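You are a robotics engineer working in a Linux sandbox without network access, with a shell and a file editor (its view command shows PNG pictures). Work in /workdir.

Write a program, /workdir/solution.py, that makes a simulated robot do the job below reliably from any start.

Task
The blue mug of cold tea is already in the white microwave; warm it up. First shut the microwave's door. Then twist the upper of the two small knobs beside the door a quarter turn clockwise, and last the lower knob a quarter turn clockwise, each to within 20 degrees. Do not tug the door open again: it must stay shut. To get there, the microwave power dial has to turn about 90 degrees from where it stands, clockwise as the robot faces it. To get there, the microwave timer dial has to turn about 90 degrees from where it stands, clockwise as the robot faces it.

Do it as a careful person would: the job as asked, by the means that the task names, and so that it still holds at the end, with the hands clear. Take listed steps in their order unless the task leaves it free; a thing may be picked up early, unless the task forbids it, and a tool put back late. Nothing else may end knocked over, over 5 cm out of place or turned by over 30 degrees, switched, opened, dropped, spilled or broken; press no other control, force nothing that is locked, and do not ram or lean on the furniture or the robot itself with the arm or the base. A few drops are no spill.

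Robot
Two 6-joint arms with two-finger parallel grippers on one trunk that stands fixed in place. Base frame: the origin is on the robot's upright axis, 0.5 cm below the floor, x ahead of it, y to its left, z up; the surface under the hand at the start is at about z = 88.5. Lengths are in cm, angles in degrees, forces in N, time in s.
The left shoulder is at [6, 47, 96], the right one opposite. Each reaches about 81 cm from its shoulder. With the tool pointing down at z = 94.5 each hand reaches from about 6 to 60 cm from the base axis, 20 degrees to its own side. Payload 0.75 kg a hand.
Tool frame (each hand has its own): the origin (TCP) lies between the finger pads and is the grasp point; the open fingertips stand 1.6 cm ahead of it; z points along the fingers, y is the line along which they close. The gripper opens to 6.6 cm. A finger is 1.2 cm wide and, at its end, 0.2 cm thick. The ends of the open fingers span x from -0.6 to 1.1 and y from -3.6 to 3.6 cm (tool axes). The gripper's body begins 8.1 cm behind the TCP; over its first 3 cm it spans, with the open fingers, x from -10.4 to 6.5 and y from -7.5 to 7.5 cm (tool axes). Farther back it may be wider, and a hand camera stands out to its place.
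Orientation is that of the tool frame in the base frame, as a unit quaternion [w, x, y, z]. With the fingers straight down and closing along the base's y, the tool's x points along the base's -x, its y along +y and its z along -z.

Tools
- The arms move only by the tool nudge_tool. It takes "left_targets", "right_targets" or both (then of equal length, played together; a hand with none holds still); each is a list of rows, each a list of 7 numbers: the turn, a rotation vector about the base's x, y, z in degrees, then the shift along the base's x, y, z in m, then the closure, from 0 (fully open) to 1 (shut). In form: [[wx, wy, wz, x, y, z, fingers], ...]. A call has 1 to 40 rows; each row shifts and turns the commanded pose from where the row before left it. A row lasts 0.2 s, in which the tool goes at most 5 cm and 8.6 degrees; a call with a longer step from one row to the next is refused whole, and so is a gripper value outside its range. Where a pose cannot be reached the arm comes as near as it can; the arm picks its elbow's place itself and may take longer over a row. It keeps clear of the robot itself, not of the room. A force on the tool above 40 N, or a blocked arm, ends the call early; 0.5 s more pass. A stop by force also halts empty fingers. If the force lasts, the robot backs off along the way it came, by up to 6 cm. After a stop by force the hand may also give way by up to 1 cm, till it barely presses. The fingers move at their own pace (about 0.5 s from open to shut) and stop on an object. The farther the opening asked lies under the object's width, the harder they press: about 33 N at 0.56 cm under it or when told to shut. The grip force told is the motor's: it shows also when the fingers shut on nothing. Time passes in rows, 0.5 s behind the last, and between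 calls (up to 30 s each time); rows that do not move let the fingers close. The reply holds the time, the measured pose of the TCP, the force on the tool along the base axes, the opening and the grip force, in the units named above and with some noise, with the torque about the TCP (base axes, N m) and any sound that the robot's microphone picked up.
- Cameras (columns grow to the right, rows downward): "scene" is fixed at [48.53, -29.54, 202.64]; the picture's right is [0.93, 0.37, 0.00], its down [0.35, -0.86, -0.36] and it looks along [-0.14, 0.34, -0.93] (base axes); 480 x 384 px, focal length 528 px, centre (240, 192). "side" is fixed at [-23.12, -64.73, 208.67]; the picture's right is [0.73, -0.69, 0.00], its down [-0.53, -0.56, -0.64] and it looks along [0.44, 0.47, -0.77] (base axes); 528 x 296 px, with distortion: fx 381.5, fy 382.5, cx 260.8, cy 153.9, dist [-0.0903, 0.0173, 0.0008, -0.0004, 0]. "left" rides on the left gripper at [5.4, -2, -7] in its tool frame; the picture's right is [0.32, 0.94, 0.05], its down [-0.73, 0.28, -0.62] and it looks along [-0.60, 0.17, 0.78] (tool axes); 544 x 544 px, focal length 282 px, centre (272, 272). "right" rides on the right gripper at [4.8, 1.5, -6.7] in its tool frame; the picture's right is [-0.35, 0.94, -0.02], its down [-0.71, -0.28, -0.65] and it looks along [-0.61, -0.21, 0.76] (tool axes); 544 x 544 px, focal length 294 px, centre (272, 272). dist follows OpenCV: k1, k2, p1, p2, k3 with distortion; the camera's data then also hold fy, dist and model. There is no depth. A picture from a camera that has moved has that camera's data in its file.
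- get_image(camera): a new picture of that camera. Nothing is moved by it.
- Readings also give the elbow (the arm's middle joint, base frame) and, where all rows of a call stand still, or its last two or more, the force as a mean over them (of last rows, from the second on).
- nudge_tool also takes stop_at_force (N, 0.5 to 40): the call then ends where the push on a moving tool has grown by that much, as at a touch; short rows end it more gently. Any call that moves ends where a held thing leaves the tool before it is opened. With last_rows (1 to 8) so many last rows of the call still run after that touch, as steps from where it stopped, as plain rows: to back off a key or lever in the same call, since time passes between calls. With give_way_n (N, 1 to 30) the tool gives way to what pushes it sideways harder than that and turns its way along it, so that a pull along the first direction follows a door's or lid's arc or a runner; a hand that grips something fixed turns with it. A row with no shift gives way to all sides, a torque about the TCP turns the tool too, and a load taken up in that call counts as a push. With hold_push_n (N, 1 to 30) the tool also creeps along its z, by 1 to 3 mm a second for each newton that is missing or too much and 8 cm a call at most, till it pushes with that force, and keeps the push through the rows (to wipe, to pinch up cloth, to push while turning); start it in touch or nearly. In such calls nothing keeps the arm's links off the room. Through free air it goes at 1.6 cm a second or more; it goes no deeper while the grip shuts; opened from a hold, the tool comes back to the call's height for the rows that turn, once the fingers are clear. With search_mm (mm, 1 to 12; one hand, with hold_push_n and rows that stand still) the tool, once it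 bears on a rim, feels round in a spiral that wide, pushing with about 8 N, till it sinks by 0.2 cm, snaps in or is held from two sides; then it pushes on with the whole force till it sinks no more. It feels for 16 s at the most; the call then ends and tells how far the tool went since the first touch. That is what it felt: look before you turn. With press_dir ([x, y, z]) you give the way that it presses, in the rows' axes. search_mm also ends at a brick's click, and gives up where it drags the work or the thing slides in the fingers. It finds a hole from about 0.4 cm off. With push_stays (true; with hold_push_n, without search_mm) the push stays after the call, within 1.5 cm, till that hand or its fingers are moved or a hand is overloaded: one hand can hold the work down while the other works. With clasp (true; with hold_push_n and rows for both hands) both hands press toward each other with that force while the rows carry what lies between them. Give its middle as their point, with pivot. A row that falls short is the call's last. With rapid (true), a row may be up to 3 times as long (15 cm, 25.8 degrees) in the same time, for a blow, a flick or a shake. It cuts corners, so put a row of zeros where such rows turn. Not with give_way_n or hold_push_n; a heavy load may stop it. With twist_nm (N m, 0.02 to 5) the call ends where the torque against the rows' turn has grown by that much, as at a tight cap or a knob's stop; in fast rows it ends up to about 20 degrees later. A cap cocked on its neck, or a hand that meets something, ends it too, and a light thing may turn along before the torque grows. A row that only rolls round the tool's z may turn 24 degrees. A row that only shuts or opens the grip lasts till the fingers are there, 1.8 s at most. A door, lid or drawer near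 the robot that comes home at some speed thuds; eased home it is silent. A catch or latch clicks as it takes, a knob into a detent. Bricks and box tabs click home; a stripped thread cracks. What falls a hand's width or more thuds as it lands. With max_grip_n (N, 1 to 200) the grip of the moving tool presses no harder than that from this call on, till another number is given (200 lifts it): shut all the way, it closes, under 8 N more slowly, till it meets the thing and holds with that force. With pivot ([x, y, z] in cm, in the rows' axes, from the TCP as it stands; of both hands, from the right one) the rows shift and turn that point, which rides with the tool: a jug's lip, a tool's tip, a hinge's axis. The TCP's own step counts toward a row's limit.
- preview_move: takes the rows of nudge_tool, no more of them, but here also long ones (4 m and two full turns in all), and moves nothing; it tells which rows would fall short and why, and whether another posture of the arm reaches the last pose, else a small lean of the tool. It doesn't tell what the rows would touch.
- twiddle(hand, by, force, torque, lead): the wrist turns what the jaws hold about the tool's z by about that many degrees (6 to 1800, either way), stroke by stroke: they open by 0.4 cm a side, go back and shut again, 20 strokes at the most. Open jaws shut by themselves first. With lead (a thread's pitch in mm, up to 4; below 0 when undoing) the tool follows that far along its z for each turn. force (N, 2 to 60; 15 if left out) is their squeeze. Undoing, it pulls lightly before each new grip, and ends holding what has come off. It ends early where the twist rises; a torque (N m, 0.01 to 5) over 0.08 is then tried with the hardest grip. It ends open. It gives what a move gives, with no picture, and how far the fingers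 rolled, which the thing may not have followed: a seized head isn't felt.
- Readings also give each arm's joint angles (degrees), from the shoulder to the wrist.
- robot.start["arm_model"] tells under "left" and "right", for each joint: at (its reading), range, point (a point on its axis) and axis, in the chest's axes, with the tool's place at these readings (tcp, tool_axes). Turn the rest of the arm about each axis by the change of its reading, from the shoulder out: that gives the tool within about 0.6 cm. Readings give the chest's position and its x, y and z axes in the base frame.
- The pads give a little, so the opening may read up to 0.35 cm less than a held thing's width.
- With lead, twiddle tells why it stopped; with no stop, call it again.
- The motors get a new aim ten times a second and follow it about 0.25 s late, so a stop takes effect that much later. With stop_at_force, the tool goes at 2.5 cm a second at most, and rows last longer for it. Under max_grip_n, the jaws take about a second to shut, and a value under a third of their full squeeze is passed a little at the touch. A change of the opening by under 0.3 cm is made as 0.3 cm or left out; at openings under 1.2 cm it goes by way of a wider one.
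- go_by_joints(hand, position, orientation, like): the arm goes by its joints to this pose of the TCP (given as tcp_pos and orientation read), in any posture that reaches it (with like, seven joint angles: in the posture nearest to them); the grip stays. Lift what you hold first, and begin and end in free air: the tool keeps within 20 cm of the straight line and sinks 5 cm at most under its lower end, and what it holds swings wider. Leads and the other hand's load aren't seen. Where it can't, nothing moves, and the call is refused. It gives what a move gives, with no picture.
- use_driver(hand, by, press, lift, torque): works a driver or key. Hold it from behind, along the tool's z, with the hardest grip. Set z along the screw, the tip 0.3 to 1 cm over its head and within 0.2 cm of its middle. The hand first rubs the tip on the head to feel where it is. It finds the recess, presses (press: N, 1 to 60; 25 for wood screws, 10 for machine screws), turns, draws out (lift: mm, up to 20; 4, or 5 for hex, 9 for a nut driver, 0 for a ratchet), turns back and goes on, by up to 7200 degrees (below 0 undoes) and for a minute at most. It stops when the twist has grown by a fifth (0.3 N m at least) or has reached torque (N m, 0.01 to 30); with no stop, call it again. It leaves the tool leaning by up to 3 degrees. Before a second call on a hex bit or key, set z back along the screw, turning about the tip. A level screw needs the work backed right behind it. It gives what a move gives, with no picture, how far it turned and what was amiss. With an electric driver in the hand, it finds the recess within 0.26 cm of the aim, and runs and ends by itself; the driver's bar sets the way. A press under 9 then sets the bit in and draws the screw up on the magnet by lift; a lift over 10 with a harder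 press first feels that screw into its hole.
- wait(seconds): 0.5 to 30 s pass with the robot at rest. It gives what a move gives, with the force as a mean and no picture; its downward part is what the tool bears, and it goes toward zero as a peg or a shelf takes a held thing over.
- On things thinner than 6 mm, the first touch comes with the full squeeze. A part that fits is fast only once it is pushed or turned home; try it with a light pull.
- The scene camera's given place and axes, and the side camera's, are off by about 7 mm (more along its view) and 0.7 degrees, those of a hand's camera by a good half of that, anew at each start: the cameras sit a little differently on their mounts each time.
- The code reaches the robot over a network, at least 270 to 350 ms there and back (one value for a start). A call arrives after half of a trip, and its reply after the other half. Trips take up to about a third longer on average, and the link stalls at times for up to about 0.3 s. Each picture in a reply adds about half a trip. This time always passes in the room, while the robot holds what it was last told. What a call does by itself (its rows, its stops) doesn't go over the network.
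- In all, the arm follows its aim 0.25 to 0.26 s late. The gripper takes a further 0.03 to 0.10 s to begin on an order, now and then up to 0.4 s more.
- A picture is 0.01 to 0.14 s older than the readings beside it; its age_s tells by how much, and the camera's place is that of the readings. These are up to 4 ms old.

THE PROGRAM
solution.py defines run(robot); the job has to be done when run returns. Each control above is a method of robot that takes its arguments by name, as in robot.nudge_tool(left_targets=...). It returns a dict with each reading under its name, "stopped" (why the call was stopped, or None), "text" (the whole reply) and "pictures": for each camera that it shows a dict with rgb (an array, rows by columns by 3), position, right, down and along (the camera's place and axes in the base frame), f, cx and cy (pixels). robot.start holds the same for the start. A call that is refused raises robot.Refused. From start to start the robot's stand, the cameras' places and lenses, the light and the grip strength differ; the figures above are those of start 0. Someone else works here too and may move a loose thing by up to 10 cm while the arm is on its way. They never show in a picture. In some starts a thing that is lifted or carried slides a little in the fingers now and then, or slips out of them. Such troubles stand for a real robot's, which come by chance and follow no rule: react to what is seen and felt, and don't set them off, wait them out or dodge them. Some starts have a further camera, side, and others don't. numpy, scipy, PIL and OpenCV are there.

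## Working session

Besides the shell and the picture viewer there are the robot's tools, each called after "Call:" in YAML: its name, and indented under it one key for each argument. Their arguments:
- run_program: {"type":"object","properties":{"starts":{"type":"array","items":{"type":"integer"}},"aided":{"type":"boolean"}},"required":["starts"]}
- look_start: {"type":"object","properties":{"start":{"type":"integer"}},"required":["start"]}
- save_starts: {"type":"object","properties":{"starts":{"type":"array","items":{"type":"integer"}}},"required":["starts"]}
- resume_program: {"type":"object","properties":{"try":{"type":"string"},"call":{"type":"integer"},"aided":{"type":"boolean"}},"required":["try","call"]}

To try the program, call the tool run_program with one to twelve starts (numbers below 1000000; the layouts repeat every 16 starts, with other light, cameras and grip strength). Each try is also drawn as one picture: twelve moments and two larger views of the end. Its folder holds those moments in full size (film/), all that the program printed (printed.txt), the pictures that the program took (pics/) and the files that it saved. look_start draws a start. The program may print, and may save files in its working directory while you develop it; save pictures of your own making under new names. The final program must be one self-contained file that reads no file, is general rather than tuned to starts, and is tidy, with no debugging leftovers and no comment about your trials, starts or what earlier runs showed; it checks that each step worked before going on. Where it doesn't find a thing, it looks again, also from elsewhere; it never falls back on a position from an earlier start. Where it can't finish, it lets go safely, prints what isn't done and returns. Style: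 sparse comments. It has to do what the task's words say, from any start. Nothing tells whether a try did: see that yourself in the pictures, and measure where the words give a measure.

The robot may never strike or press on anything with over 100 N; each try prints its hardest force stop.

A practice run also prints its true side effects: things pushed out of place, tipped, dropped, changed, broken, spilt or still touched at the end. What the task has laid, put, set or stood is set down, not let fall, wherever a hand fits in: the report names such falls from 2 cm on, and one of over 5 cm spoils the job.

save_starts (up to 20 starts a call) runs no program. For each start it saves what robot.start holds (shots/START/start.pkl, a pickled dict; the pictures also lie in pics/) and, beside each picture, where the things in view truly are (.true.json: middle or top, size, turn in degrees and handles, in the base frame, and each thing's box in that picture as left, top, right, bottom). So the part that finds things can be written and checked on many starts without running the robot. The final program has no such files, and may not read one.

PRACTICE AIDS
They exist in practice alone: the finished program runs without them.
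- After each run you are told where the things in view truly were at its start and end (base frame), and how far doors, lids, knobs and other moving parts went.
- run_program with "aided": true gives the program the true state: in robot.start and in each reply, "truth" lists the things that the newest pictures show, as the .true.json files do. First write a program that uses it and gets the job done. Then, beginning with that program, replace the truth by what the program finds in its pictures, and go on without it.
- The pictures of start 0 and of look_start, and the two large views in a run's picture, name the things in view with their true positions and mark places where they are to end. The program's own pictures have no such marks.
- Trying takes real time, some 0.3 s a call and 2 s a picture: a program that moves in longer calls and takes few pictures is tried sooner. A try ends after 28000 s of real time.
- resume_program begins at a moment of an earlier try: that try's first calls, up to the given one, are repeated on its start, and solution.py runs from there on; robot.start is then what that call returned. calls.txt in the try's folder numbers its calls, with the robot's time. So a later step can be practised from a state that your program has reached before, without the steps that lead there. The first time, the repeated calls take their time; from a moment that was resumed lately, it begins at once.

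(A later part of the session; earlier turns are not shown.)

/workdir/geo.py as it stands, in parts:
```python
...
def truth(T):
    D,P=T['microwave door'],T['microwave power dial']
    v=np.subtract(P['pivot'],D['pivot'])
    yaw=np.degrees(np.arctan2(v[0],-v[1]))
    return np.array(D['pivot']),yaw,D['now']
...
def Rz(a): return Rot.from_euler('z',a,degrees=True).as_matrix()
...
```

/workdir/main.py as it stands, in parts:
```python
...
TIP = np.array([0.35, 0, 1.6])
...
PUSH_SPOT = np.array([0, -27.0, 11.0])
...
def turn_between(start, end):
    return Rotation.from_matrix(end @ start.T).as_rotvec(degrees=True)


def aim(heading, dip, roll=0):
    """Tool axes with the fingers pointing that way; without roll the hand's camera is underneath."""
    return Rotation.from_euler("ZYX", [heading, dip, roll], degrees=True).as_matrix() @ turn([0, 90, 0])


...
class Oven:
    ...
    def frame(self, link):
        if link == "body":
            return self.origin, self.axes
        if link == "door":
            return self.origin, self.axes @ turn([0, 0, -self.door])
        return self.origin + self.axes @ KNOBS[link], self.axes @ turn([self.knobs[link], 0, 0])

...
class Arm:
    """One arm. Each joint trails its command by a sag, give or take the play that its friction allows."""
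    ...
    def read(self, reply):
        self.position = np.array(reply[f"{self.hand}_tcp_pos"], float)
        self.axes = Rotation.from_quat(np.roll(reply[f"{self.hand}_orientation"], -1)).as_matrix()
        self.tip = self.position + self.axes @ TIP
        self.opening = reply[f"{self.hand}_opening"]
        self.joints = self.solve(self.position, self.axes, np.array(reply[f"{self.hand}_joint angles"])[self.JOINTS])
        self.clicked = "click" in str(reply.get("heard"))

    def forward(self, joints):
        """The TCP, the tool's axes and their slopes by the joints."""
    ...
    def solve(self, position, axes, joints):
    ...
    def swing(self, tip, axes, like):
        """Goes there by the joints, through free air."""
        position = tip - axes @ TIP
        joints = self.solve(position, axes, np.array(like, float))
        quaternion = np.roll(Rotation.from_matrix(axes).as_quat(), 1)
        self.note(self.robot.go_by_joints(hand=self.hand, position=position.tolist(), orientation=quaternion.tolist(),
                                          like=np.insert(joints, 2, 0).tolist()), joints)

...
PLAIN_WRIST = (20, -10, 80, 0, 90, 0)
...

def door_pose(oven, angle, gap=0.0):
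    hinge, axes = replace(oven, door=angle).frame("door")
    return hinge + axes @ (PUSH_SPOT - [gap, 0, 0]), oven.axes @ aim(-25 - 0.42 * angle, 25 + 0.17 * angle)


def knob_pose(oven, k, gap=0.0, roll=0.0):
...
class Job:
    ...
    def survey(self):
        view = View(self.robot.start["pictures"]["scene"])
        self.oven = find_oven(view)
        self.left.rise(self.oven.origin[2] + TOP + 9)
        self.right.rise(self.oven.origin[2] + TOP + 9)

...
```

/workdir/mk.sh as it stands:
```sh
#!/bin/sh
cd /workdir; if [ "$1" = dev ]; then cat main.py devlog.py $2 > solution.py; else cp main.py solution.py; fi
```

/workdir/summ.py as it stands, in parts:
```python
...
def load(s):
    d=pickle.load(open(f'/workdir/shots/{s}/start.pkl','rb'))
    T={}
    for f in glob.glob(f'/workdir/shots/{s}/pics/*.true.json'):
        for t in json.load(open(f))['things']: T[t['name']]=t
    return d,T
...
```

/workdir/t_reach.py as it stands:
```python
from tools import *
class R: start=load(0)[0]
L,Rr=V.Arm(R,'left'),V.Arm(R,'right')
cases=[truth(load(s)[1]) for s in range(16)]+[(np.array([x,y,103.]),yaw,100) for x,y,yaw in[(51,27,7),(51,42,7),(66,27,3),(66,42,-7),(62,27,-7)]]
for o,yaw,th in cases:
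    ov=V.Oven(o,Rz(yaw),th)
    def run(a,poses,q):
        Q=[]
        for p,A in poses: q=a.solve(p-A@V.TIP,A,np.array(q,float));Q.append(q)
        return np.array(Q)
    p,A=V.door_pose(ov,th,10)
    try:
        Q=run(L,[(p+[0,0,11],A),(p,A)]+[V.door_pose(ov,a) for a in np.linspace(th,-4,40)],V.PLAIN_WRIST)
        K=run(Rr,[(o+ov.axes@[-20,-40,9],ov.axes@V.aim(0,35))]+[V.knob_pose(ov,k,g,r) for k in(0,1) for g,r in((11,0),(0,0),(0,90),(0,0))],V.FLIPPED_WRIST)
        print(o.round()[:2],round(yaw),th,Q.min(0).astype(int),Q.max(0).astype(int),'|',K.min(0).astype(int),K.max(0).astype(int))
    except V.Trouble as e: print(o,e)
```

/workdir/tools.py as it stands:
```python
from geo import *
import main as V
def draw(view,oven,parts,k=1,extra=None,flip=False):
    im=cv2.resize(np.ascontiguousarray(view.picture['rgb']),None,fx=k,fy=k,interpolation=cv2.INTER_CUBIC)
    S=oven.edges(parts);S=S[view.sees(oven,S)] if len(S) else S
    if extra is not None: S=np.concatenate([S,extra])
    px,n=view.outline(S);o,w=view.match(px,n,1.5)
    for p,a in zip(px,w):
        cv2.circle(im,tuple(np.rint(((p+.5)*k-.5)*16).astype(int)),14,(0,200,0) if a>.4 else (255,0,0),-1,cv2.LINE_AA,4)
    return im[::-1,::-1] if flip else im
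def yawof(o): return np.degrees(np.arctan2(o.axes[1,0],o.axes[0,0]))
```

```bash
cd /workdir && cat > t_fric.py <<'E'
from tools import *
import pickle
np.set_printoptions(linewidth=200,suppress=True,precision=2)
class R: start=load(0)[0]
L=V.Arm(R,'left')
for run in ['004_start1','004_start6','004_start9']:
    d=pickle.load(open(f'runs/{run}/log.pkl','rb'));last=None
    for r in d:
        if 'left_joint angles' not in r: continue
        q=np.delete(r['left_joint angles'],2)
        if last is not None and np.abs(q-last).max()<.01: continue
        last=q
        p,A,J=L.forward(q)
        Jm=np.vstack([np.degrees(J[:3])/100,J[3:]])
        W=np.r_[r['left_wrist_force'],r['left_ft_torque']]
        door=[t['now'] for t in r.get('truth',[]) if t['name']=='microwave door']
        print(q.round(),W[:3].round(),Jm.T@W,door,r.get('heard',''),(r.get('stopped') or '')[:30])
    print()
E
python3 t_fric.py
```

```text
[ 60.  12.  49.  -0. 120.  59.] [-1.  0. -1.] [0.19 0.15 0.19 0.12 0.08 0.02] [99.0]  
[ 60.  12.  49.   0. 120.  59.] [ 4. -7. 12.] [-0.09 -2.05 -3.09 -0.12 -1.3   0.03] [99.0]  
[-34.  -0.  61.  58. 117. -71.] [-10.  -9. -15.] [ 2.12 -0.11  2.97 -0.99  2.65  0.08] [99.0]  
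[-34.  -6.  96.  50. 100. -96.] [12. 10.  6.] [-2.7   1.17 -3.45  0.89 -2.61 -0.02] [99.0]  
[ 38.  -8. 104.  -9.  22.  10.] [-9.  8. -4.] [-0.45  0.42  4.12  0.08  2.36  0.05] [39.6]  
[ 42.  18.  76. -47.  29.  53.] [-12.  13.  -5.] [-2.11 -0.25  3.74  0.42  2.28  0.08] [9.9]  
[ 41.  22.  70. -50.  32.  55.] [-14.  13.  -5.] [-1.6  -0.47  3.61  0.45  2.39  0.05] [5.2]  
[ 41.  25.  66. -50.  32.  55.] [-17.  14.  -6.] [-0.87 -0.38  4.05  0.49  2.5  -0.06] [2.4]  
[ 41.  27.  63. -50.  34.  55.] [-29.  22.  -7.] [-1.16 -1.93  5.59  0.93  4.23  0.12] [1.2]  
[ 41.  28.  62. -50.  35.  55.] [ 6. -6.  3.] [ 1.26 -0.65 -2.05 -0.11 -1.46  0.07] [0.0] click stopped in row 1 (left hand): 
[ 52.  12.  86. -67.  41.  76.] [ 12. -14.   2.] [ 2.13  1.8  -3.12 -0.5  -2.83  0.05] [0.0]  
[ 26. -27.  86.  -4.  82.   6.] [ 1. -2. -8.] [ 0.48  2.64  2.92  0.34  0.53 -0.02] [0.0]  
[ 26. -28.  86.  -4.  82.   6.] [ 2. -3. -8.] [0.65 2.82 2.68 0.44 0.21 0.01] [0.0]  

[  0. -16.  80.  -0. 116.   0.] [ 0.  0. -0.] [-0.08  0.14  0.15 -0.07  0.02  0.01] [67.2]  
[  0. -16.  80.  -0. 116.   0.] [2. 1. 2.] [-0.14 -0.2  -0.71 -0.05 -0.32 -0.13] [67.2]  
[ 64. -37.  96. -19.  68.  20.] [-0.  2.  7.] [-0.3  -1.89 -2.37 -0.37 -0.4   0.06] [67.2]  
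[ 65. -44. 126. -26.  48.  31.] [ 5. -8.  8.] [ 0.02 -0.1  -3.77 -0.52 -1.79  0.04] [67.2]  
[ 65.  -2.  97. -53.  43.  64.] [-5. 12. -6.] [-1.51  0.49  4.19  0.86  2.06  0.06] [39.2]  
[ 59.  24.  66. -61.  52.  70.] [-9. 17. -7.] [-2.75  0.54  4.1   0.9   3.06  0.03] [10.5]  
[ 58.  28.  59. -61.  54.  69.] [-12.  19.  -8.] [-2.81  0.29  4.25  0.91  3.67  0.03] [6.9]  
[ 57.  31.  55. -61.  55.  69.] [-12.  19.  -7.] [-3.08 -0.12  3.73  0.85  3.71  0.1 ] [4.2]  
[ 56.  33.  52. -61.  56.  68.] [-14.  21.  -7.] [-3.25 -0.52  3.65  0.71  4.11  0.07] [2.2]  
[ 56.  34.  51. -61.  56.  67.] [-19.  24. -10.] [-2.85  0.6   5.09  1.03  4.95 -0.04] [2.0]  
[ 56.  34.  50. -60.  56.  66.] [-23.  25.  -9.] [-1.59 -0.19  4.94  1.12  5.24  0.01] [1.6]  
[ 56.  35.  48. -60.  56.  66.] [-20.  20.  -7.] [-1.06 -0.28  4.2   0.97  4.98 -0.01] [0.9]  
[ 55.  35.  47. -60.  56.  65.] [-26.  26.  -8.] [-1.3  -1.17  4.55  0.93  5.88  0.01] [0.1] click 
[ 69.  25.  68. -68.  65.  81.] [ 10. -21.   3.] [ 3.35  1.98 -3.23 -0.66 -4.57  0.04] [-0.0]  
[ 28. -28.  90.  -6.  79.   7.] [ 3. -2. -7.] [ 0.3   2.66  2.21  0.26 -0.07  0.04] [-0.0]  
[ 28. -28.  90.  -5.  79.   7.] [ 3. -4. -4.] [ 0.56  2.08  1.22  0.36 -0.49  0.02] [-0.0]  

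[-41. -12.  80.  -0. 114. -41.] [ 0. -0. -0.] [ 0.08  0.02  0.1   0.07  0.04 -0.  ] [55.8]  
[-41. -12.  80.  -0. 114. -41.] [-3. -2. -5.] [-0.14  0.47  1.43 -0.04  0.27 -0.06] [55.8]  
[ 18. -25.  90.  28.  63. -30.] [-3.  3.  0.] [-0.17 -0.94  0.11 -0.08  0.67  0.02] [55.8]  
[ 18. -29. 121.  41.  41. -50.] [11. -4.  6.] [-0.78  0.08 -3.91  0.45 -1.94 -0.07] [55.8]  
[ 41.  -5. 102.  -4.  22.   4.] [-10.  11.  -6.] [-1.    0.61  4.85 -0.04  2.69  0.05] [38.6]  
[ 45.  22.  70. -44.  29.  48.] [-14.  16.  -6.] [-2.32 -0.27  4.3   0.38  2.76  0.05] [8.7]  
[ 45.  27.  63. -46.  32.  50.] [-17.  18.  -8.] [-2.17  0.79  5.18  0.5   3.29 -0.02] [4.6]  
[ 45.  30.  58. -46.  34.  51.] [-23.  23.  -7.] [-2.58 -0.84  5.14  0.56  4.07  0.05] [2.1]  
[ 45.  32.  56. -46.  35.  50.] [ 12. -15.   4.] [ 2.83  0.6  -2.81 -0.18 -2.59 -0.07] [-0.0] click stopped in row 2 (left hand): 
[ 54.  13.  84. -65.  36.  74.] [ 13. -16.   3.] [ 1.92  1.59 -3.63 -0.49 -2.89  0.12] [-0.0]  
[ 26. -28.  85.  -4.  82.   6.] [ 1. -2. -9.] [0.43 3.01 3.27 0.33 0.67 0.01] [-0.0]  
[ 26. -28.  85.  -4.  82.   6.] [  1.  -3. -10.] [ 0.56  3.51  3.71  0.4   0.66 -0.  ] [-0.0]  
[ 26. -28.  85.  -4.  82.   6.] [  1.  -3. -10.] [0.56 3.2  3.53 0.41 0.67 0.05] [-0.0]  
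```

```bash
cd /workdir && cat > t_reach2.py <<'E'
from tools import *
class R: start=load(0)[0]
L=V.Arm(R,'left')
cases=[truth(load(s)[1]) for s in range(16)]
cases+=[(np.array([x,y,103.]),yaw,100) for x,y,yaw in[(51,27,7),(51,42,7),(51,42,-7),(66,27,5),(66,42,-7),(62,27,-7)]]
def test(head,dip,bend=50,z=11):
    out=[]
    for o,yaw,th in cases:
        ov=V.Oven(o,Rz(yaw),th)
        def pose(a,r,gap=0):
            hinge,ax=V.replace(ov,door=a).frame('door')
            return hinge+ax@np.array([-gap,-r,z]),V.aim(head(a),dip(a))
        for r in range(28,15,-1):
            try:
                p,A=pose(0,r,-3)
                if L.solve(p-A@V.TIP,A,np.array([40,20,70,-45,30,50.]))[2]>bend: break
            except V.Trouble: pass
        p,A=pose(th,r,10);q=V.PLAIN_WRIST;Q=[]
        try:
            for p,A in [(p+[0,0,11],A),(p,A)]+[pose(a,r) for a in np.linspace(th,-5,25)]:
                q=L.solve(p-A@V.TIP,A,np.array(q,float));Q.append(q)
            Q=np.array(Q);out.append((r,int(Q[:,2].min()),int(Q[:,4].min()),int(Q[:,4].max()),int(np.abs(Q[:,3]).max()),int(np.abs(Q[:,5]).max())))
        except V.Trouble: out.append((r,0,0,0,0,0))
    out=np.array(out);print(out.T)
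np.set_printoptions(linewidth=200)
test(lambda a:-20-.47*a,lambda a:18+20*np.sin(np.radians(a)),45)
test(lambda a:-20-.42*a,lambda a:20+.18*a,45)
test(lambda a:-20-.42*a,lambda a:20+.18*a,50)
E
python3 t_reach2.py
```

```text
[[ 23  28  28  22  27  23  28  28  27  25  28  28  26  26  28  26  28  28  28  16  28  23]
 [ 53  52  65  50  51  51  53  80  49  51  51  54  51  50  54  52  50  83  68  46  37  52]
 [ 26  24  24  28  27  26  36  22  28  25  24  25  27  27  25  27  38  23  28  27  19  28]
 [ 95 114 100  81  80  89  67 108 107  62  89  95  54  91  63 109 114 135 135  98 124 103]
 [ 51  57  55  48  51  49  57  62  55  48  50  51  53  50  48  56  59  66  75  51  63  54]
 [ 80  98  81  65  62  74  60  82  92  51  74  79  56  75  50  91  86 115 115  78  98  87]]
[[ 22  28  28  21  26  22  28  28  26  24  27  28  25  25  28  25  28  28  28  16  28  22]
 [ 52  48  62  50  50  50  49  77  49  50  51  51  51  49  50  52  46  84  71  42  44  52]
 [ 23  21  21  24  23  23  34  22  24  21  20  22  23  23  21  24  35  24  29  26  18  24]
 [ 90 110  97  75  75  83  63 106 102  55  84  91  47  86  56 104 112 133 132  93 120  98]
 [ 52  56  55  48  49  53  51  60  54  41  53  54  47  53  41  55  57  59  66  49  60  52]
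 [ 78  95  81  65  63  74  57  83  88  47  75  78  51  75  44  87  82 112 112  75  96  83]]
[[ 21  26  28  19  25  20  27  28  25  22  26  27  24  23  27  24  26  28  28  16  28  21]
 [ 55  55  62  57  54  56  54  77  53  56  54  54  54  55  54  55  55  84  71  42  44  55]
 [ 22  20  21  23  22  22  33  22  23  20  20  21  22  22  21  23  33  24  29  26  18  23]
 [ 89 108  97  75  75  83  62 106 101  56  84  90  47  85  57 103 107 133 132  93 120  98]
 [ 52  55  55  49  49  53  51  60  54  43  53  54  47  53  41  54  55  59  66  49  60  51]
 [ 78  94  81  66  65  75  57  83  87  52  75  79  51  75  44  87  81 112 112  75  96  82]]
```

```bash
cd /workdir && sed -i '/^test(/d' t_reach2.py && cat >> t_reach2.py <<'E'
test(lambda a:-20-.42*a,lambda a:np.interp(a,[0,35,100],[8,28,34]),45)
test(lambda a:np.interp(a,[0,20,100],[-22,-24,-62]),lambda a:np.interp(a,[5,35,100],[10,28,33]),45)
test(lambda a:np.interp(a,[0,20,100],[-20,-20,-62]),lambda a:np.interp(a,[10,40,100],[5,28,33]),50)
E
python3 t_reach2.py
```

```text
[[ 27  28  28  25  28  27  28  28  28  28  28  28  28  28  28  28  28  28  28  17  28  27]
 [ 49  61  72  48  57  47  62  86  55  50  60  63  53  53  62  55  59  87  73  53  48  48]
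 [ 24  18  19  25  24  21  32  17  26  22  17  20  25  24  19  23  34  19  27  16  11  27]
 [ 92 110  96  73  74  84  62 106 104  53  84  90  49  87  56 106 112 133 132  90 118 101]
 [ 72  83  92  71  80  67  81 101  80  78  82  84  80  75  85  75  81 105 103  66  95  75]
 [ 82  98  95  74  83  75  85 105  92  80  85  88  83  77  88  92  86 113 113  79  97  90]]
[[ 27  28  28  25  28  27  28  28  28  28  28  28  28  28  28  28  28  28  28  17  28  27]
 [ 49  61  72  49  58  48  63  86  57  51  60  63  54  54  63  55  61  87  74  53  49  49]
 [ 24  17  17  25  24  20  28  15  25  23  16  19  26  24  17  22  30  16  23  15  10  27]
 [ 91 109  95  72  72  82  62 106 104  51  82  89  49  86  54 106 113 133 132  89 118 101]
 [ 70  79  90  70  79  67  79  98  77  76  82  83  78  74  82  72  78 100  99  57  90  73]
 [ 82  98  94  73  82  75  83 102  93  80  85  87  82  77  86  92  87 114 113  80  98  90]]
[[ 27  28  28  25  28  26  28  28  28  28  28  28  28  28  28  28  28  28  28  17  28  27]
 [ 53  65  75  53  61  55  66  89  60  55  63  66  57  57  66  59  63  87  74  57  49  53]
 [ 23  18  20  24  25  19  30  20  26  23  18  21  27  24  19  22  32  21  29  14  14  28]
 [ 90 109  94  71  70  81  63 105 103  50  81  88  50  85  52 106 113 133 132  89 118 101]
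 [ 94 105 109  92  98  96  94 115  96  99 106 104  97  96 105  95  93 118 113  95 119  92]
 [ 98 109 114  96 102  99  99 119 101 103 109 109 101 100 109  99  97 121 119  97 122  96]]
```

```bash
cd /workdir && python3 - <<'E'
s=open('main.py').read()
s=s.replace('''def door_pose(oven, angle, gap=0.0):
    hinge, axes = replace(oven, door=angle).frame("door")
    return hinge + axes @ (PUSH_SPOT - [gap, 0, 0]), oven.axes @ aim(-25 - 0.42 * angle, 25 + 0.17 * angle)
''','''def door_pose(oven, angle, gap=0.0):
    hinge, axes = replace(oven, door=angle).frame("door")
    dip = np.interp(angle, [0, 35, 100], [8, 28, 34])
    return hinge + axes @ (PUSH_SPOT - [gap, 0, 0]), aim(-20 - 0.42 * angle, dip)
''')
open('main.py','w').write(s)
E
./mk.sh dev; python3 t_reach.py | head -16
```

```text
[63. 31.] -2 86.7 [-21 -29  51 -73  24 -82] [ 47  36 117  56  92  75] | [  48   14   71   67  -72 -105] [ 64  41  95 127 -52  36]
[63. 36.] 0 99.0 [-38 -30  65 -84  16 -97] [ 41  29 120  59 109  87] | [  51   24   52   72  -73 -109] [ 65  51  82 129 -51  27]
[60. 37.] 0 77.9 [-29 -37  76 -95  17 -83] [ 44  23 124  57  95  99] | [  53   22   60   72  -75 -105] [ 69  48  85 127 -54  30]
[61. 28.] 2 78.8 [  3 -38  41 -68  27 -60] [ 51  42 123  48  73  70] | [  44    5   81   58  -64 -107] [ 60  37 106 128 -47  45]
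[62. 31.] -4 70.9 [ -2 -39  61 -83  23 -64] [ 48  31 125  50  74  86] | [  52   15   72   70  -76 -101] [ 68  41  95 126 -57  36]
[65. 33.] -2 77.7 [-14 -29  50 -69  21 -75] [ 43  37 117  55  84  71] | [  48   20   58   71  -73 -109] [ 63  47  87 129 -50  30]
[52. 29.] 7 67.2 [ 51 -49  66 -84  31  12] [ 62  27 128 -12  60  88] | [  49   -3   93   55  -67 -105] [ 67  30 117 127 -48  51]
[56. 41.] 3 73.3 [ -41  -45   89 -105   16  -84] [ 43  13 127  61 105 109] | [  57   26   53   75  -78 -108] [ 72  51  80 128 -55  26]
[61. 30.] -5 96.7 [-31 -33  60 -81  25 -92] [ 50  31 121  58 103  85] | [ 52  13  75  70 -78 -99] [ 70  39  97 126 -59  38]
[65. 31.] -6 55.8 [ 22 -33  56 -79  21 -37] [ 46  35 123  31  53  82] | [  51   19   67   72  -78 -102] [ 67  45  89 126 -58  33]
[63. 36.] 2 75.1 [-16 -35  64 -87  16 -77] [ 41  30 124  56  83  89] | [  49   21   53   70  -69 -110] [ 63  52  84 129 -48  29]
[62. 34.] -1 79.1 [-22 -35  67 -88  19 -81] [ 45  28 123  56  89  91] | [  51   18   65   69  -73 -105] [ 67  46  90 127 -53  34]
[61. 29.] -4 50.0 [ 44 -32  58 -82  25   3] [ 51  33 123  -3  48  85] | [ 51  11  78  68 -76 -98] [ 69  38 100 125 -58  40]
[64. 32.] -5 78.0 [-17 -31  58 -78  23 -77] [ 46  32 118  55  86  80] | [  52   19   65   73  -79 -103] [ 68  43  90 127 -58  32]
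[62. 36.] 1 57.1 [ 20 -39  67 -87  17 -38] [ 42  28 127  32  56  90] | [  50   20   58   70  -70 -108] [ 65  49  86 128 -50  31]
[62. 33.] -1 96.0 [-34 -32  60 -77  22 -91] [ 45  31 118  59 105  79] | [  50   17   65   69  -73 -107] [ 65  44  91 128 -52  33]
```

Call:
run_program:
  starts: [0,7]
  aided: true

```text
start 0: the program ran to its end; ended at 119 s after 53 calls; force stops 0; side effects: none; picture: runs/005_start0/film.png
truly, at the start (base frame, cm): microwave door middle [46.0, 28.8, 103.8], turned to 86.7 degrees (shut 0.0, open 100.0); microwave power dial middle [60.3, -9.5, 109.2], turned to 0.0 degrees (shut 0.0, open 180.0); microwave timer dial middle [60.3, -9.5, 99.5], turned to -0.0 degrees (shut 0.0, open 300.0); muslin tea bundle middle [38.8, -49.4, 89.8]; tea mug middle [33.4, -62.0, 93.3], turned -164.0 degrees; muslin tea bundle middle [39.0, -42.4, 89.8]; herb brewer nozzle needle middle [60.9, -60.2, 103.5], slid to -0.0 (shut 0.0, open 0.3); bar jug middle [45.9, -81.7, 95.8], turned -64.0 degrees; herb brewer brew key middle [66.3, -66.4, 104.5], slid to -0.0 (shut 0.0, open 0.3)
truly, at the end (base frame, cm): microwave door middle [63.9, 13.4, 103.8], turned to -0.0 degrees (shut 0.0, open 100.0); microwave power dial middle [60.3, -9.5, 109.2], turned to 90.2 degrees (shut 0.0, open 180.0); microwave timer dial middle [60.3, -9.5, 99.5], turned to 87.3 degrees (shut 0.0, open 300.0); blue mug middle [78.8, 12.7, 99.7], turned 154.0 degrees; muslin tea bundle middle [39.0, -42.4, 89.8]; microwave turntable middle [80.4, 11.9, 94.6], turned to 516.1 degrees (shut 0.0, open 90.0); muslin tea bundle middle [38.8, -49.4, 89.8]
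truly, parts that move: microwave door turns from 0 (shut) to 100 (open) degrees: 86.7 at the start, -0 to 86.7 on the way, -0 at the end; microwave power dial turns from 0 (shut) to 180 (open) degrees: 0 at the start, 0 to 90.2 on the way, 90.2 at the end; microwave timer dial turns from 0 (shut) to 300 (open) degrees: -0 at the start, -0 to 90.1 on the way, 87.3 at the end; herb brewer nozzle needle slides from 0 (shut) to 3 (open) mm: -0 at the start, -0 to -0 on the way, -0 at the end; herb brewer brew key slides from 0 (shut) to 3 (open) mm: -0 at the start, -0 to -0 on the way, -0 at the end; aroma diffuser power switch turns from -28 (shut) to 28 (open) degrees: -28 at the start, -28 to -28 on the way, -28 at the end; microwave turntable turns from 0 (shut) to 90 (open) degrees: 0 at the start, 0 to 516.1 on the way, 516.1 at the end
0 0.0 86.0
1 0.0 86.0

start 7: the program ran to its end; ended at 8 s after 3 calls; force stops 0; side effects: none; picture: runs/005_start7/film.png
truly, at the start (base frame, cm): microwave door middle [40.0, 33.8, 103.3], turned to 73.3 degrees (shut 0.0, open 100.0); microwave power dial middle [56.4, 0.7, 108.6], turned to 0.0 degrees (shut 0.0, open 180.0); microwave timer dial middle [56.4, 0.7, 98.9], turned to -0.0 degrees (shut 0.0, open 300.0); tea mug middle [41.2, -52.7, 92.7], turned 128.0 degrees; muslin tea bundle middle [38.4, -40.9, 89.2]; muslin tea bundle middle [38.1, -33.9, 89.2]; herb brewer nozzle needle middle [61.4, -49.8, 103.0], slid to -0.0 (shut 0.0, open 0.3); herb brewer brew key middle [67.3, -55.5, 104.0], slid to -0.0 (shut 0.0, open 0.3); bar jug middle [46.2, -81.3, 95.2], turned -83.0 degrees
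truly, at the end (base frame, cm): microwave door middle [40.0, 33.8, 103.3], turned to 73.3 degrees (shut 0.0, open 100.0); microwave power dial middle [56.4, 0.7, 108.6], turned to 0.0 degrees (shut 0.0, open 180.0); microwave timer dial middle [56.4, 0.7, 98.9], turned to -0.0 degrees (shut 0.0, open 300.0); tea mug middle [41.2, -52.7, 92.7], turned 128.0 degrees; muslin tea bundle middle [38.4, -40.9, 89.2]; herb brewer nozzle needle middle [61.4, -49.8, 103.0], slid to -0.0 (shut 0.0, open 0.3); muslin tea bundle middle [38.1, -33.9, 89.2]
truly, parts that move: microwave door turns from 0 (shut) to 100 (open) degrees: 73.3 at the start, 73.3 to 73.3 on the way, 73.3 at the end; microwave power dial turns from 0 (shut) to 180 (open) degrees: 0 at the start, 0 to 0 on the way, 0 at the end; microwave timer dial turns from 0 (shut) to 300 (open) degrees: -0 at the start, -0 to -0 on the way, -0 at the end; herb brewer nozzle needle slides from 0 (shut) to 3 (open) mm: -0 at the start, -0 to -0 on the way, -0 at the end; herb brewer brew key slides from 0 (shut) to 3 (open) mm: -0 at the start, -0 to -0 on the way, -0 at the end
_joints(hand=self.hand, position=position.tolist(), orientation=quaternion.tolist(),
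              ~~~~~~~~~~~~~~~~~~~~~~~^^^^^^^^^^^^^^^^^^^^^^^^^^^^^^^^^^^^^^^^^^^^^^^^^^^^^^^^^^^^^^^^^^^^^^^^^^^^^
                                      like=np.insert(joints, 2, 0).tolist()), joints)
                                      ^^^^^^^^^^^^^^^^^^^^^^^^^^^^^^^^^^^^^^
  File "solution.py", line 601, in f
    r=getattr(s.r,n)(**k);_LOG.append((n,k,r));i=len(_LOG)-1
           ~~~~~~~~~~~~^^
Refused: it found no way there; nothing moved
```

```bash
cd /workdir && cat runs/005_start0/log.txt; echo; cat runs/005_start7/log.txt; cat runs/005_start7/calls.txt | cut -c1-300
```

```text
1 nu l 8 4.9 [29.61, 46.9, 126.73] F [ 1 -2 -7] Tx 0.08 o 6.59 0.2 [ 0 -28 78 0 102 0]
err [ 0.41 -0.08 -0.71] [-0.1 1.7 0. ]
2 nu r 9 7.5 [29.6, -47.02, 126.86] F [ 1 1 -7] Tx 0.01 o 6.59 0.1 [ 0 -28 78 0 102 0]
err [ 0.4 -0. -0.58] [ 0.1 1.7 -0.2]
3 go l 0 9.6 [34.87, 41.13, 126.7] F [1 0 7] Tx 0.18 o 6.59 0.0 [-22 -23 90 55 94 -64]
4 nu l 3 11.1 [34.41, 42.32, 125.94] F [ 9 4 12] Tx -0.09 o 0.0 25.7 [-24 -27 94 52 90 -62]
5 nu l 3 12.5 [35.07, 41.35, 126.24] F [ -8 -3 -12] Tx 0.09 o 0.0 25.7 [-23 -23 91 55 93 -65]
sag [-0.17 -0.46 -0.31 0.43 -0.02 -0.1 ] play [0.28 0.54 0.5 0.13 0.18 0.22]
6 nu l 7 14.7 [34.91, 41.14, 115.77] F [10 6 7] Tx 0.08 o 0.0 25.9 [-22 -28 115 56 82 -82]
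err [-0.12 -0.02 -0.01] [0.3 0.3 0.1]
7 pic left [86.7, 0.0, -0.0]
track tip [-28.76 9.61 11.9 ] jump [-1.06 1.36 0.91] [-1.6 2.5 0.1] sup 0.82/65 0.89/122 0.00/0
8 nu l 6 18.6 [36.25, 32.86, 114.86] F [2 2 7] Tx -0.11 o 0.0 25.8 [ 0 -28 118 52 62 -69]
err [0.02 0.08 0.01] [-0.4 0.2 0. ]
9 nu l 34 26.2 [54.31, 4.53, 113.87] F [-12 12 -2] Tx 0.15 o 0.0 25.1 [ 47 21 73 -53 24 57]
err [-0. 0. -0.65] [ 0.2 0.5 -0.5]
10 nu l 9 28.9 [58.37, 3.29, 114.22] F [-13 16 -2] Tx -0.19 o 0.0 25.5 [ 46 29 63 -66 25 68]
err [ 0.05 -0.18 -0.15] [-0.3 -0. -0. ]
11 nu l 1 29.9 [58.68, 3.2, 114.32] F [-15 18 -4] Tx -0.06 o 0.0 26.0 [ 46 30 62 -65 25 67]
12 nu l 1 30.9 [59.03, 3.2, 114.28] F [-14 16 -4] Tx 0.03 o 0.0 25.5 [ 46 31 60 -64 25 66]
13 nu l 1 31.9 [59.39, 3.22, 114.34] F [-15 17 -4] Tx 0.04 o 0.0 26.0 [ 46 31 59 -62 25 65]
14 nu l 1 33.0 [59.76, 3.16, 114.42] F [-14 16 -4] Tx -0.05 o 0.0 25.7 [ 45 32 58 -61 25 63]
15 nu l 1 34.0 [60.16, 3.07, 114.36] F [-17 17 -5] Tx -0.02 o 0.0 25.8 [ 45 33 56 -60 26 62]
16 nu l 1 35.0 [60.32, 3.06, 114.35] F [-19 20 -5] Tx -0.05 o 0.0 25.7 [ 45 33 56 -59 26 61]
17 nu l 1 36.1 [60.54, 3.0, 114.33] F [-24 23 -6] Tx -0.08 o 0.0 26.0 [ 45 34 55 -57 26 60]
18 nu l 1 37.1 [60.9, 2.93, 114.35] F [-23 23 -5] Tx -0.06 o 0.0 25.6 [ 45 34 53 -56 26 58]
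19 nu l 1 38.1 [61.22, 2.88, 114.34] F [-26 22 -6] Tx -0.04 o 0.0 25.4 [ 44 35 52 -55 26 57] click
20 nu l 8 40.6 [48.45, 7.36, 115.58] F [ 12 -14 2] Tx -0.08 o 0.0 25.5 [ 54 10 91 -92 33 97]
err [-0.06 -0.48 -0.65] [ 0.5 0.5 -0.4]
21 pic left [-0.0, 0.0, -0.0]
22 go l 0 43.9 [31.98, 41.97, 126.6] F [ 2 -2 -9] Tx -0.02 o 0.0 26.1 [ 12 -28 81 -2 93 2]
23 go r 0 48.3 [40.46, -8.5, 113.08] F [ -6 -17 -8] Tx 0.13 o 6.59 0.0 [ 65 14 74 128 -73 -106]
24 pic right [-0.0, 0.0, -0.0]
mount [0.12 0.27 0.06]
track tip [-20.13 -40.19 8.6 ] jump [-0.19 0.05 0.34] [-0.3 -2.1 0.2] sup 0.83/177 0.91/44 0.76/84
fin 0 1 0 0.0
fin 1 1 0 -4.0
25 nu r 10 54.2 [47.84, -9.03, 110.52] F [2 3 6] Tx 0.02 o 6.59 0.0 [ 60 22 91 77 -66 -63]
err [-0.33 -0.3 0.71] [ 0.7 0.1 -0.2]
26 nu r 3 55.7 [48.33, -12.23, 111.95] F [ 8 14 -2] Tx 0.0 o 6.59 0.0 [ 58 20 94 74 -69 -60]
27 nu r 3 57.1 [47.93, -9.59, 110.18] F [ -9 -14 -1] Tx -0.04 o 6.59 0.0 [ 60 22 92 76 -66 -63]
sag [-0.05 -0.81 -1.05 -0.29 0. -0.15] play [0.1 0.89 0.34 0.22 0.47 0.16]
28 nu r 4 58.8 [51.29, -8.64, 109.85] F [-11 -14 -1] Tx 0.08 o 6.59 0.0 [ 57 26 86 75 -62 -64]
err [ 0.13 0.2 -0.06] [-0.2 -0.2 0.3]
29 pic right [-0.0, 0.0, -0.0]
track tip [ -8.8 -40.36 5.95] jump [ 0.09 -0.42 0.06] [0. 1.7 0.4] sup 0.84/82 0.90/6 0.74/40
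30 nu r 7 62.8 [55.63, -8.43, 109.97] F [-12 -14 -1] Tx -0.02 o 6.59 0.0 [ 53 31 76 78 -56 -70]
err [0.03 0.11 0.03] [0.1 0.3 0.1]
31 pic right [-0.0, 0.0, -0.0]
track tip [ -4.56 -39.89 6.06] jump [-0.09 0.15 0.08] [-0.1 -0.2 0.2] sup 0.77/72 0.98/3 0.55/30
32 nu r 6 66.6 [59.06, -8.72, 109.77] F [-14 -16 -1] Tx -0.04 o 6.59 0.0 [ 50 35 70 78 -53 -71]
err [-0.13 0.04 -0.11] [ 0. -0. -0.3]
33 pic right [-0.0, 0.0, -0.0]
track tip [ -1.11 -40.04 5.88] jump [0.02 0.07 0.03] [-0.2 -0.2 0.1] sup 0.75/63 0.50/1 0.46/24
fin 0 3 0 0.0
34 nu r 3 70.1 [59.16, -8.71, 109.78] F [-10 -11 0] Tx -0.02 o 3.85 33.0 [ 49 35 70 78 -52 -72]
35 nu r 21 75.3 [59.17, -9.06, 109.39] F [-4 1 -4] Tx -0.13 o 3.89 33.0 [ 49 34 72 77 -52 20] click
err [ 0.01 0.02 -0.05] [-0. 0.2 0.1]
36 nu r 3 76.9 [59.26, -9.17, 109.45] F [ 0 3 -1] Tx 0.06 o 6.59 0.1 [ 49 34 72 77 -51 20]
37 nu r 21 81.9 [59.25, -9.12, 109.78] F [-13 -15 0] Tx 0.09 o 6.59 0.1 [ 49 35 70 78 -53 -71]
err [ 0.09 -0.43 -0. ] [ 0.4 -0. -0.7]
38 pic right [-0.0, 90.2, -0.0]
track tip [ -0.91 -40.46 5.89] jump [ 0. -0. 0.01] [-0. -0. 0.] sup 0.75/56 0.16/0 0.35/17
39 nu r 8 86.1 [51.23, -8.38, 109.88] F [12 16 -3] Tx -0.04 o 6.59 0.0 [ 57 26 85 76 -61 -66]
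err [0.07 0.3 0.16] [-0.7 -0.3 0. ]
40 pic right [-0.0, 90.2, -0.0]
track tip [ -8.89 -40.06 5.95] jump [ 0.04 -0.22 -0.16] [ 0.1 0.4 -0.2] sup 0.87/81 0.77/7 0.59/31
fin 0 2 90 86.0
41 nu r 6 90.0 [51.02, -8.65, 100.38] F [2 3 5] Tx 0.05 o 6.59 0.0 [ 57 34 92 70 -65 -50]
err [-0.15 -0.11 0.19] [ 0.5 -0.2 0.3]
42 pic right [-0.0, 90.2, -0.0]
track tip [ -9.09 -40.43 -3.45] jump [ 0.06 -0.16 0.11] [-0. -0.2 0. ] sup 0.77/130 0.87/15 0.45/48
43 nu r 7 94.2 [55.46, -8.32, 99.85] F [-12 -13 3] Tx 0.11 o 6.59 0.0 [ 53 39 83 69 -60 -52]
err [-0.16 0.16 -0.28] [0.1 0.4 0.6]
44 pic right [-0.0, 90.2, -0.0]
track tip [ -4.75 -39.91 -3.96] jump [-0.08 0.08 0.06] [-0.2 -0.2 -0.1] sup 0.75/119 0.89/16 0.46/50
45 nu r 6 98.2 [59.3, -8.66, 100.03] F [-14 -14 2] Tx 0.07 o 6.59 0.2 [ 49 43 76 68 -56 -56]
err [ 0.1 -0.04 -0.07] [-0.2 0.1 -0. ]
46 pic right [-0.0, 90.2, -0.0]
track tip [ -0.88 -40.11 -3.76] jump [0.02 0.08 0.06] [-0. -0.2 -0.1] sup 0.70/99 0.69/10 0.43/46
fin 1 3 0 0.0
47 nu r 3 101.8 [59.34, -8.65, 100.02] F [-16 -16 4] Tx 0.07 o 3.89 32.7 [ 49 43 75 68 -56 -56]
48 nu r 21 106.9 [59.29, -9.03, 99.64] F [2 5 5] Tx -0.01 o 3.89 33.2 [ 49 43 76 67 -57 35]
err [-0.04 -0.04 -0.03] [-0.2 0.1 -0.5]
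49 nu r 3 109.0 [59.28, -9.03, 99.63] F [-2 -2 0] Tx -0.04 o 6.59 0.0 [ 49 43 76 67 -57 36]
50 nu r 21 114.0 [59.42, -8.56, 99.87] F [-5 -5 2] Tx 0.1 o 6.59 0.1 [ 49 43 76 68 -56 -54]
err [ 0.08 0.11 -0.15] [0.8 0.2 0.5]
51 pic right [-0.0, 90.2, 88.6]
track tip [ -0.76 -39.93 -3.93] jump [ 0.01 0.05 -0.01] [0. 0.2 0.6] sup 0.71/96 0.70/11 0.35/37
52 nu r 8 118.2 [51.21, -8.8, 99.55] F [11 15 -7] Tx -0.1 o 6.59 0.0 [ 57 35 92 68 -66 -50]
err [ 0.04 -0.15 -0.37] [-0.8 -0.6 -0.4]
53 pic right [-0.0, 90.2, 87.4]
track tip [ -8.91 -40.57 -4.23] jump [ 0.06 -0.27 -0.11] [ 0.1 0.2 -0.3] sup 0.77/127 0.91/17 0.45/47
fin 1 2 90 86.0

1 nu l 9 5.2 [30.36, 18.28, 126.88] F [ 10 -11 18] Tx 0.21 o 6.6 0.0 [50 -3 56 0 99 50]
err [ 0.41 -0.53 -0.63] [ 0.9 0.7 -0. ]
2 nu r 8 7.7 [29.59, -47.13, 126.96] F [ 1 -1 -7] Tx 0.09 o 6.6 0.1 [ -1 -28 78 0 102 0]
err [ 0.38 -0.12 -0.61] [ 0.1 1.4 -0.1]
1 5.2 s nudge_tool
2 7.7 s nudge_tool
```

View /workdir/runs/005_start0/film.png

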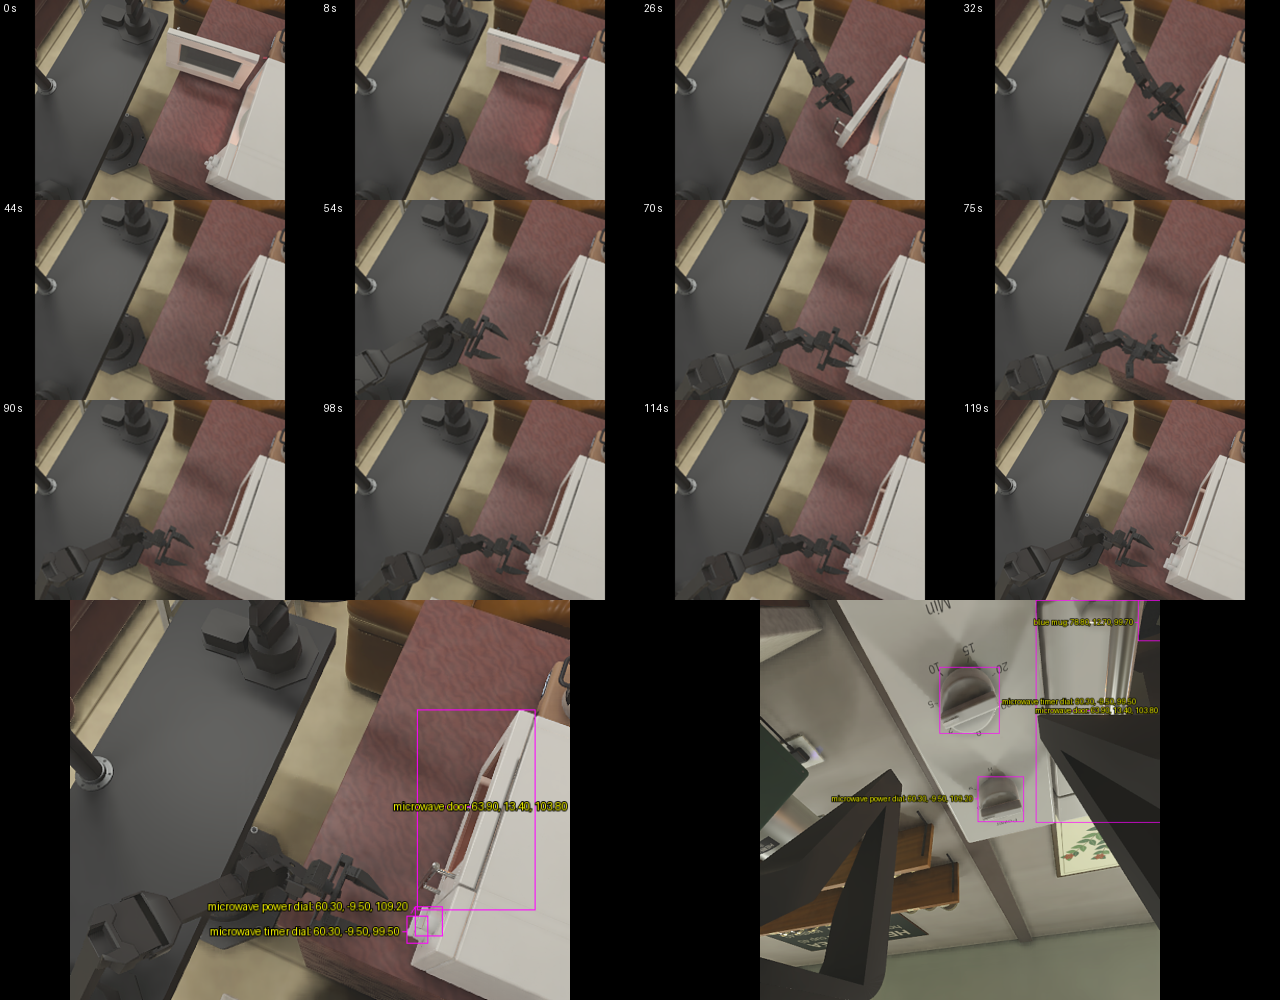

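```bash
cd /workdir
cat > x1.py <<'E'

def _run(robot):
    job=Job(robot);job.survey();arm,oven=job.left,job.oven
    tip, axes = door_pose(oven, oven.door, 10)
    print(oven.origin.round(1),oven.door,tip)
    for dz in (11,14,18):
        p=tip+[0,0,dz]-axes@TIP
        print(arm.solve(p,axes,np.array(PLAIN_WRIST,float)).round())
        c=arm.forward(arm.command)
        print(robot.preview_move(left_targets=[np.r_[turn_between(c[1],axes),(p-c[0])/100,0].tolist()])['text'][:500])
        try:
            arm.swing(tip + [0, 0, dz], axes, PLAIN_WRIST);print('ok',dz);break
        except robot.Refused as e: print(e)
E
./mk.sh dev x1.py
```

```text
(no output)
```

Call:
run_program:
  starts: [7]
  aided: true

```text
start 7: the program ran to its end; ended at 12 s after 6 calls; force stops 0; side effects: none; picture: runs/006_start7/film.png
truly, at the start (base frame, cm): microwave door middle [40.0, 33.8, 103.3], turned to 73.3 degrees (shut 0.0, open 100.0); microwave power dial middle [56.4, 0.7, 108.6], turned to 0.0 degrees (shut 0.0, open 180.0); microwave timer dial middle [56.4, 0.7, 98.9], turned to -0.0 degrees (shut 0.0, open 300.0); tea mug middle [41.2, -52.7, 92.7], turned 128.0 degrees; muslin tea bundle middle [38.4, -40.9, 89.2]; muslin tea bundle middle [38.1, -33.9, 89.2]; herb brewer nozzle needle middle [61.4, -49.8, 103.0], slid to -0.0 (shut 0.0, open 0.3); herb brewer brew key middle [67.3, -55.5, 104.0], slid to -0.0 (shut 0.0, open 0.3); bar jug middle [46.2, -81.3, 95.2], turned -83.0 degrees
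truly, at the end (base frame, cm): microwave door middle [40.0, 33.8, 103.3], turned to 73.3 degrees (shut 0.0, open 100.0); microwave power dial middle [56.4, 0.7, 108.6], turned to 0.0 degrees (shut 0.0, open 180.0); microwave timer dial middle [56.4, 0.7, 98.9], turned to -0.0 degrees (shut 0.0, open 300.0); tea mug middle [41.2, -52.7, 92.7], turned 128.0 degrees; muslin tea bundle middle [38.4, -40.9, 89.2]; herb brewer nozzle needle middle [61.4, -49.8, 103.0], slid to -0.0 (shut 0.0, open 0.3); muslin tea bundle middle [38.1, -33.9, 89.2]
truly, parts that move: microwave door turns from 0 (shut) to 100 (open) degrees: 73.3 at the start, 73.3 to 73.3 on the way, 73.3 at the end; microwave power dial turns from 0 (shut) to 180 (open) degrees: 0 at the start, 0 to 0 on the way, 0 at the end; microwave timer dial turns from 0 (shut) to 300 (open) degrees: -0 at the start, -0 to -0 on the way, -0 at the end; herb brewer nozzle needle slides from 0 (shut) to 3 (open) mm: -0 at the start, -0 to -0 on the way, -0 at the end; herb brewer brew key slides from 0 (shut) to 3 (open) mm: -0 at the start, -0 to -0 on the way, -0 at the end
[ 55.9  40.5 103.7] 72.73703717468936 [ 27.15466706  40.23137819 114.74317133]
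[-37. -39. 101.  61. 103. -64.]
every row is in reach
it found no way there; nothing moved
[-37. -36.  93.  62. 105. -60.]
every row is in reach
ok 14
```

```bash
cd /workdir && cat runs/006_start7/log.txt; python3 - <<'E'
from tools import *
class R: start=load(0)[0]
L=V.Arm(R,'left');Rr=V.Arm(R,'right')
np.set_printoptions(linewidth=200,suppress=True,precision=1)
a=np.array([50,-3,56,0,99,50.])
for b in([-37,-39,101,61,103,-64],[-37,-36,93,62,105,-60]):
    print(np.array([L.forward(a+(b-a)*t)[0] for t in np.linspace(0,1,11)]).T)
a=np.array([0,-28,78,0,102,0.]);b=np.array([65,14,74,128,-73,-106])
print(np.array([Rr.forward(a+(b-a)*t)[0] for t in np.linspace(0,1,11)]).T)
E
```

```text
1 nu l 9 5.0 [30.36, 18.3, 126.9] F [ 10 -11 18] Tx 0.2 o 6.6 0.0 [50 -3 56 0 99 50]
err [ 0.41 -0.51 -0.61] [ 0.9 0.6 -0.1]
2 nu r 8 7.5 [29.61, -47.09, 126.98] F [ 0 -2 -8] Tx 0.04 o 6.6 0.1 [ -1 -28 78 1 102 0]
err [ 0.39 -0.08 -0.59] [ 0.1 1.6 -0.1]
5 go l 0 11.4 [26.82, 41.5, 129.59] F [ 8 2 10] Tx 0.07 o 6.6 0.0 [-37 -35 92 61 105 -59]
[[ 30.3  31.4  31.9  31.9  31.4  30.7  29.8  28.8  27.9  27.1  26.4]
 [ 18.1  21.9  25.5  28.8  31.7  34.2  36.2  37.9  39.2  40.2  41.1]
 [126.7 126.4 126.2 126.  126.  126.  126.  126.1 126.3 126.5 126.7]]
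[[ 30.3  31.4  32.   32.1  31.7  31.1  30.2  29.3  28.3  27.4  26.6]
 [ 18.1  21.8  25.4  28.6  31.5  34.   36.1  37.9  39.3  40.4  41.2]
 [126.7 126.6 126.7 126.8 127.1 127.4 127.7 128.2 128.6 129.2 129.7]]
[[ 29.6  35.9  39.6  41.7  43.2  45.   47.2  48.9  49.   46.3  40.5]
 [-47.  -39.2 -31.1 -24.4 -19.7 -16.8 -15.  -13.3 -11.5  -9.8  -8.7]
 [126.9 129.1 132.5 136.6 140.3 142.1 141.2 137.2 130.3 121.7 113.2]]
```

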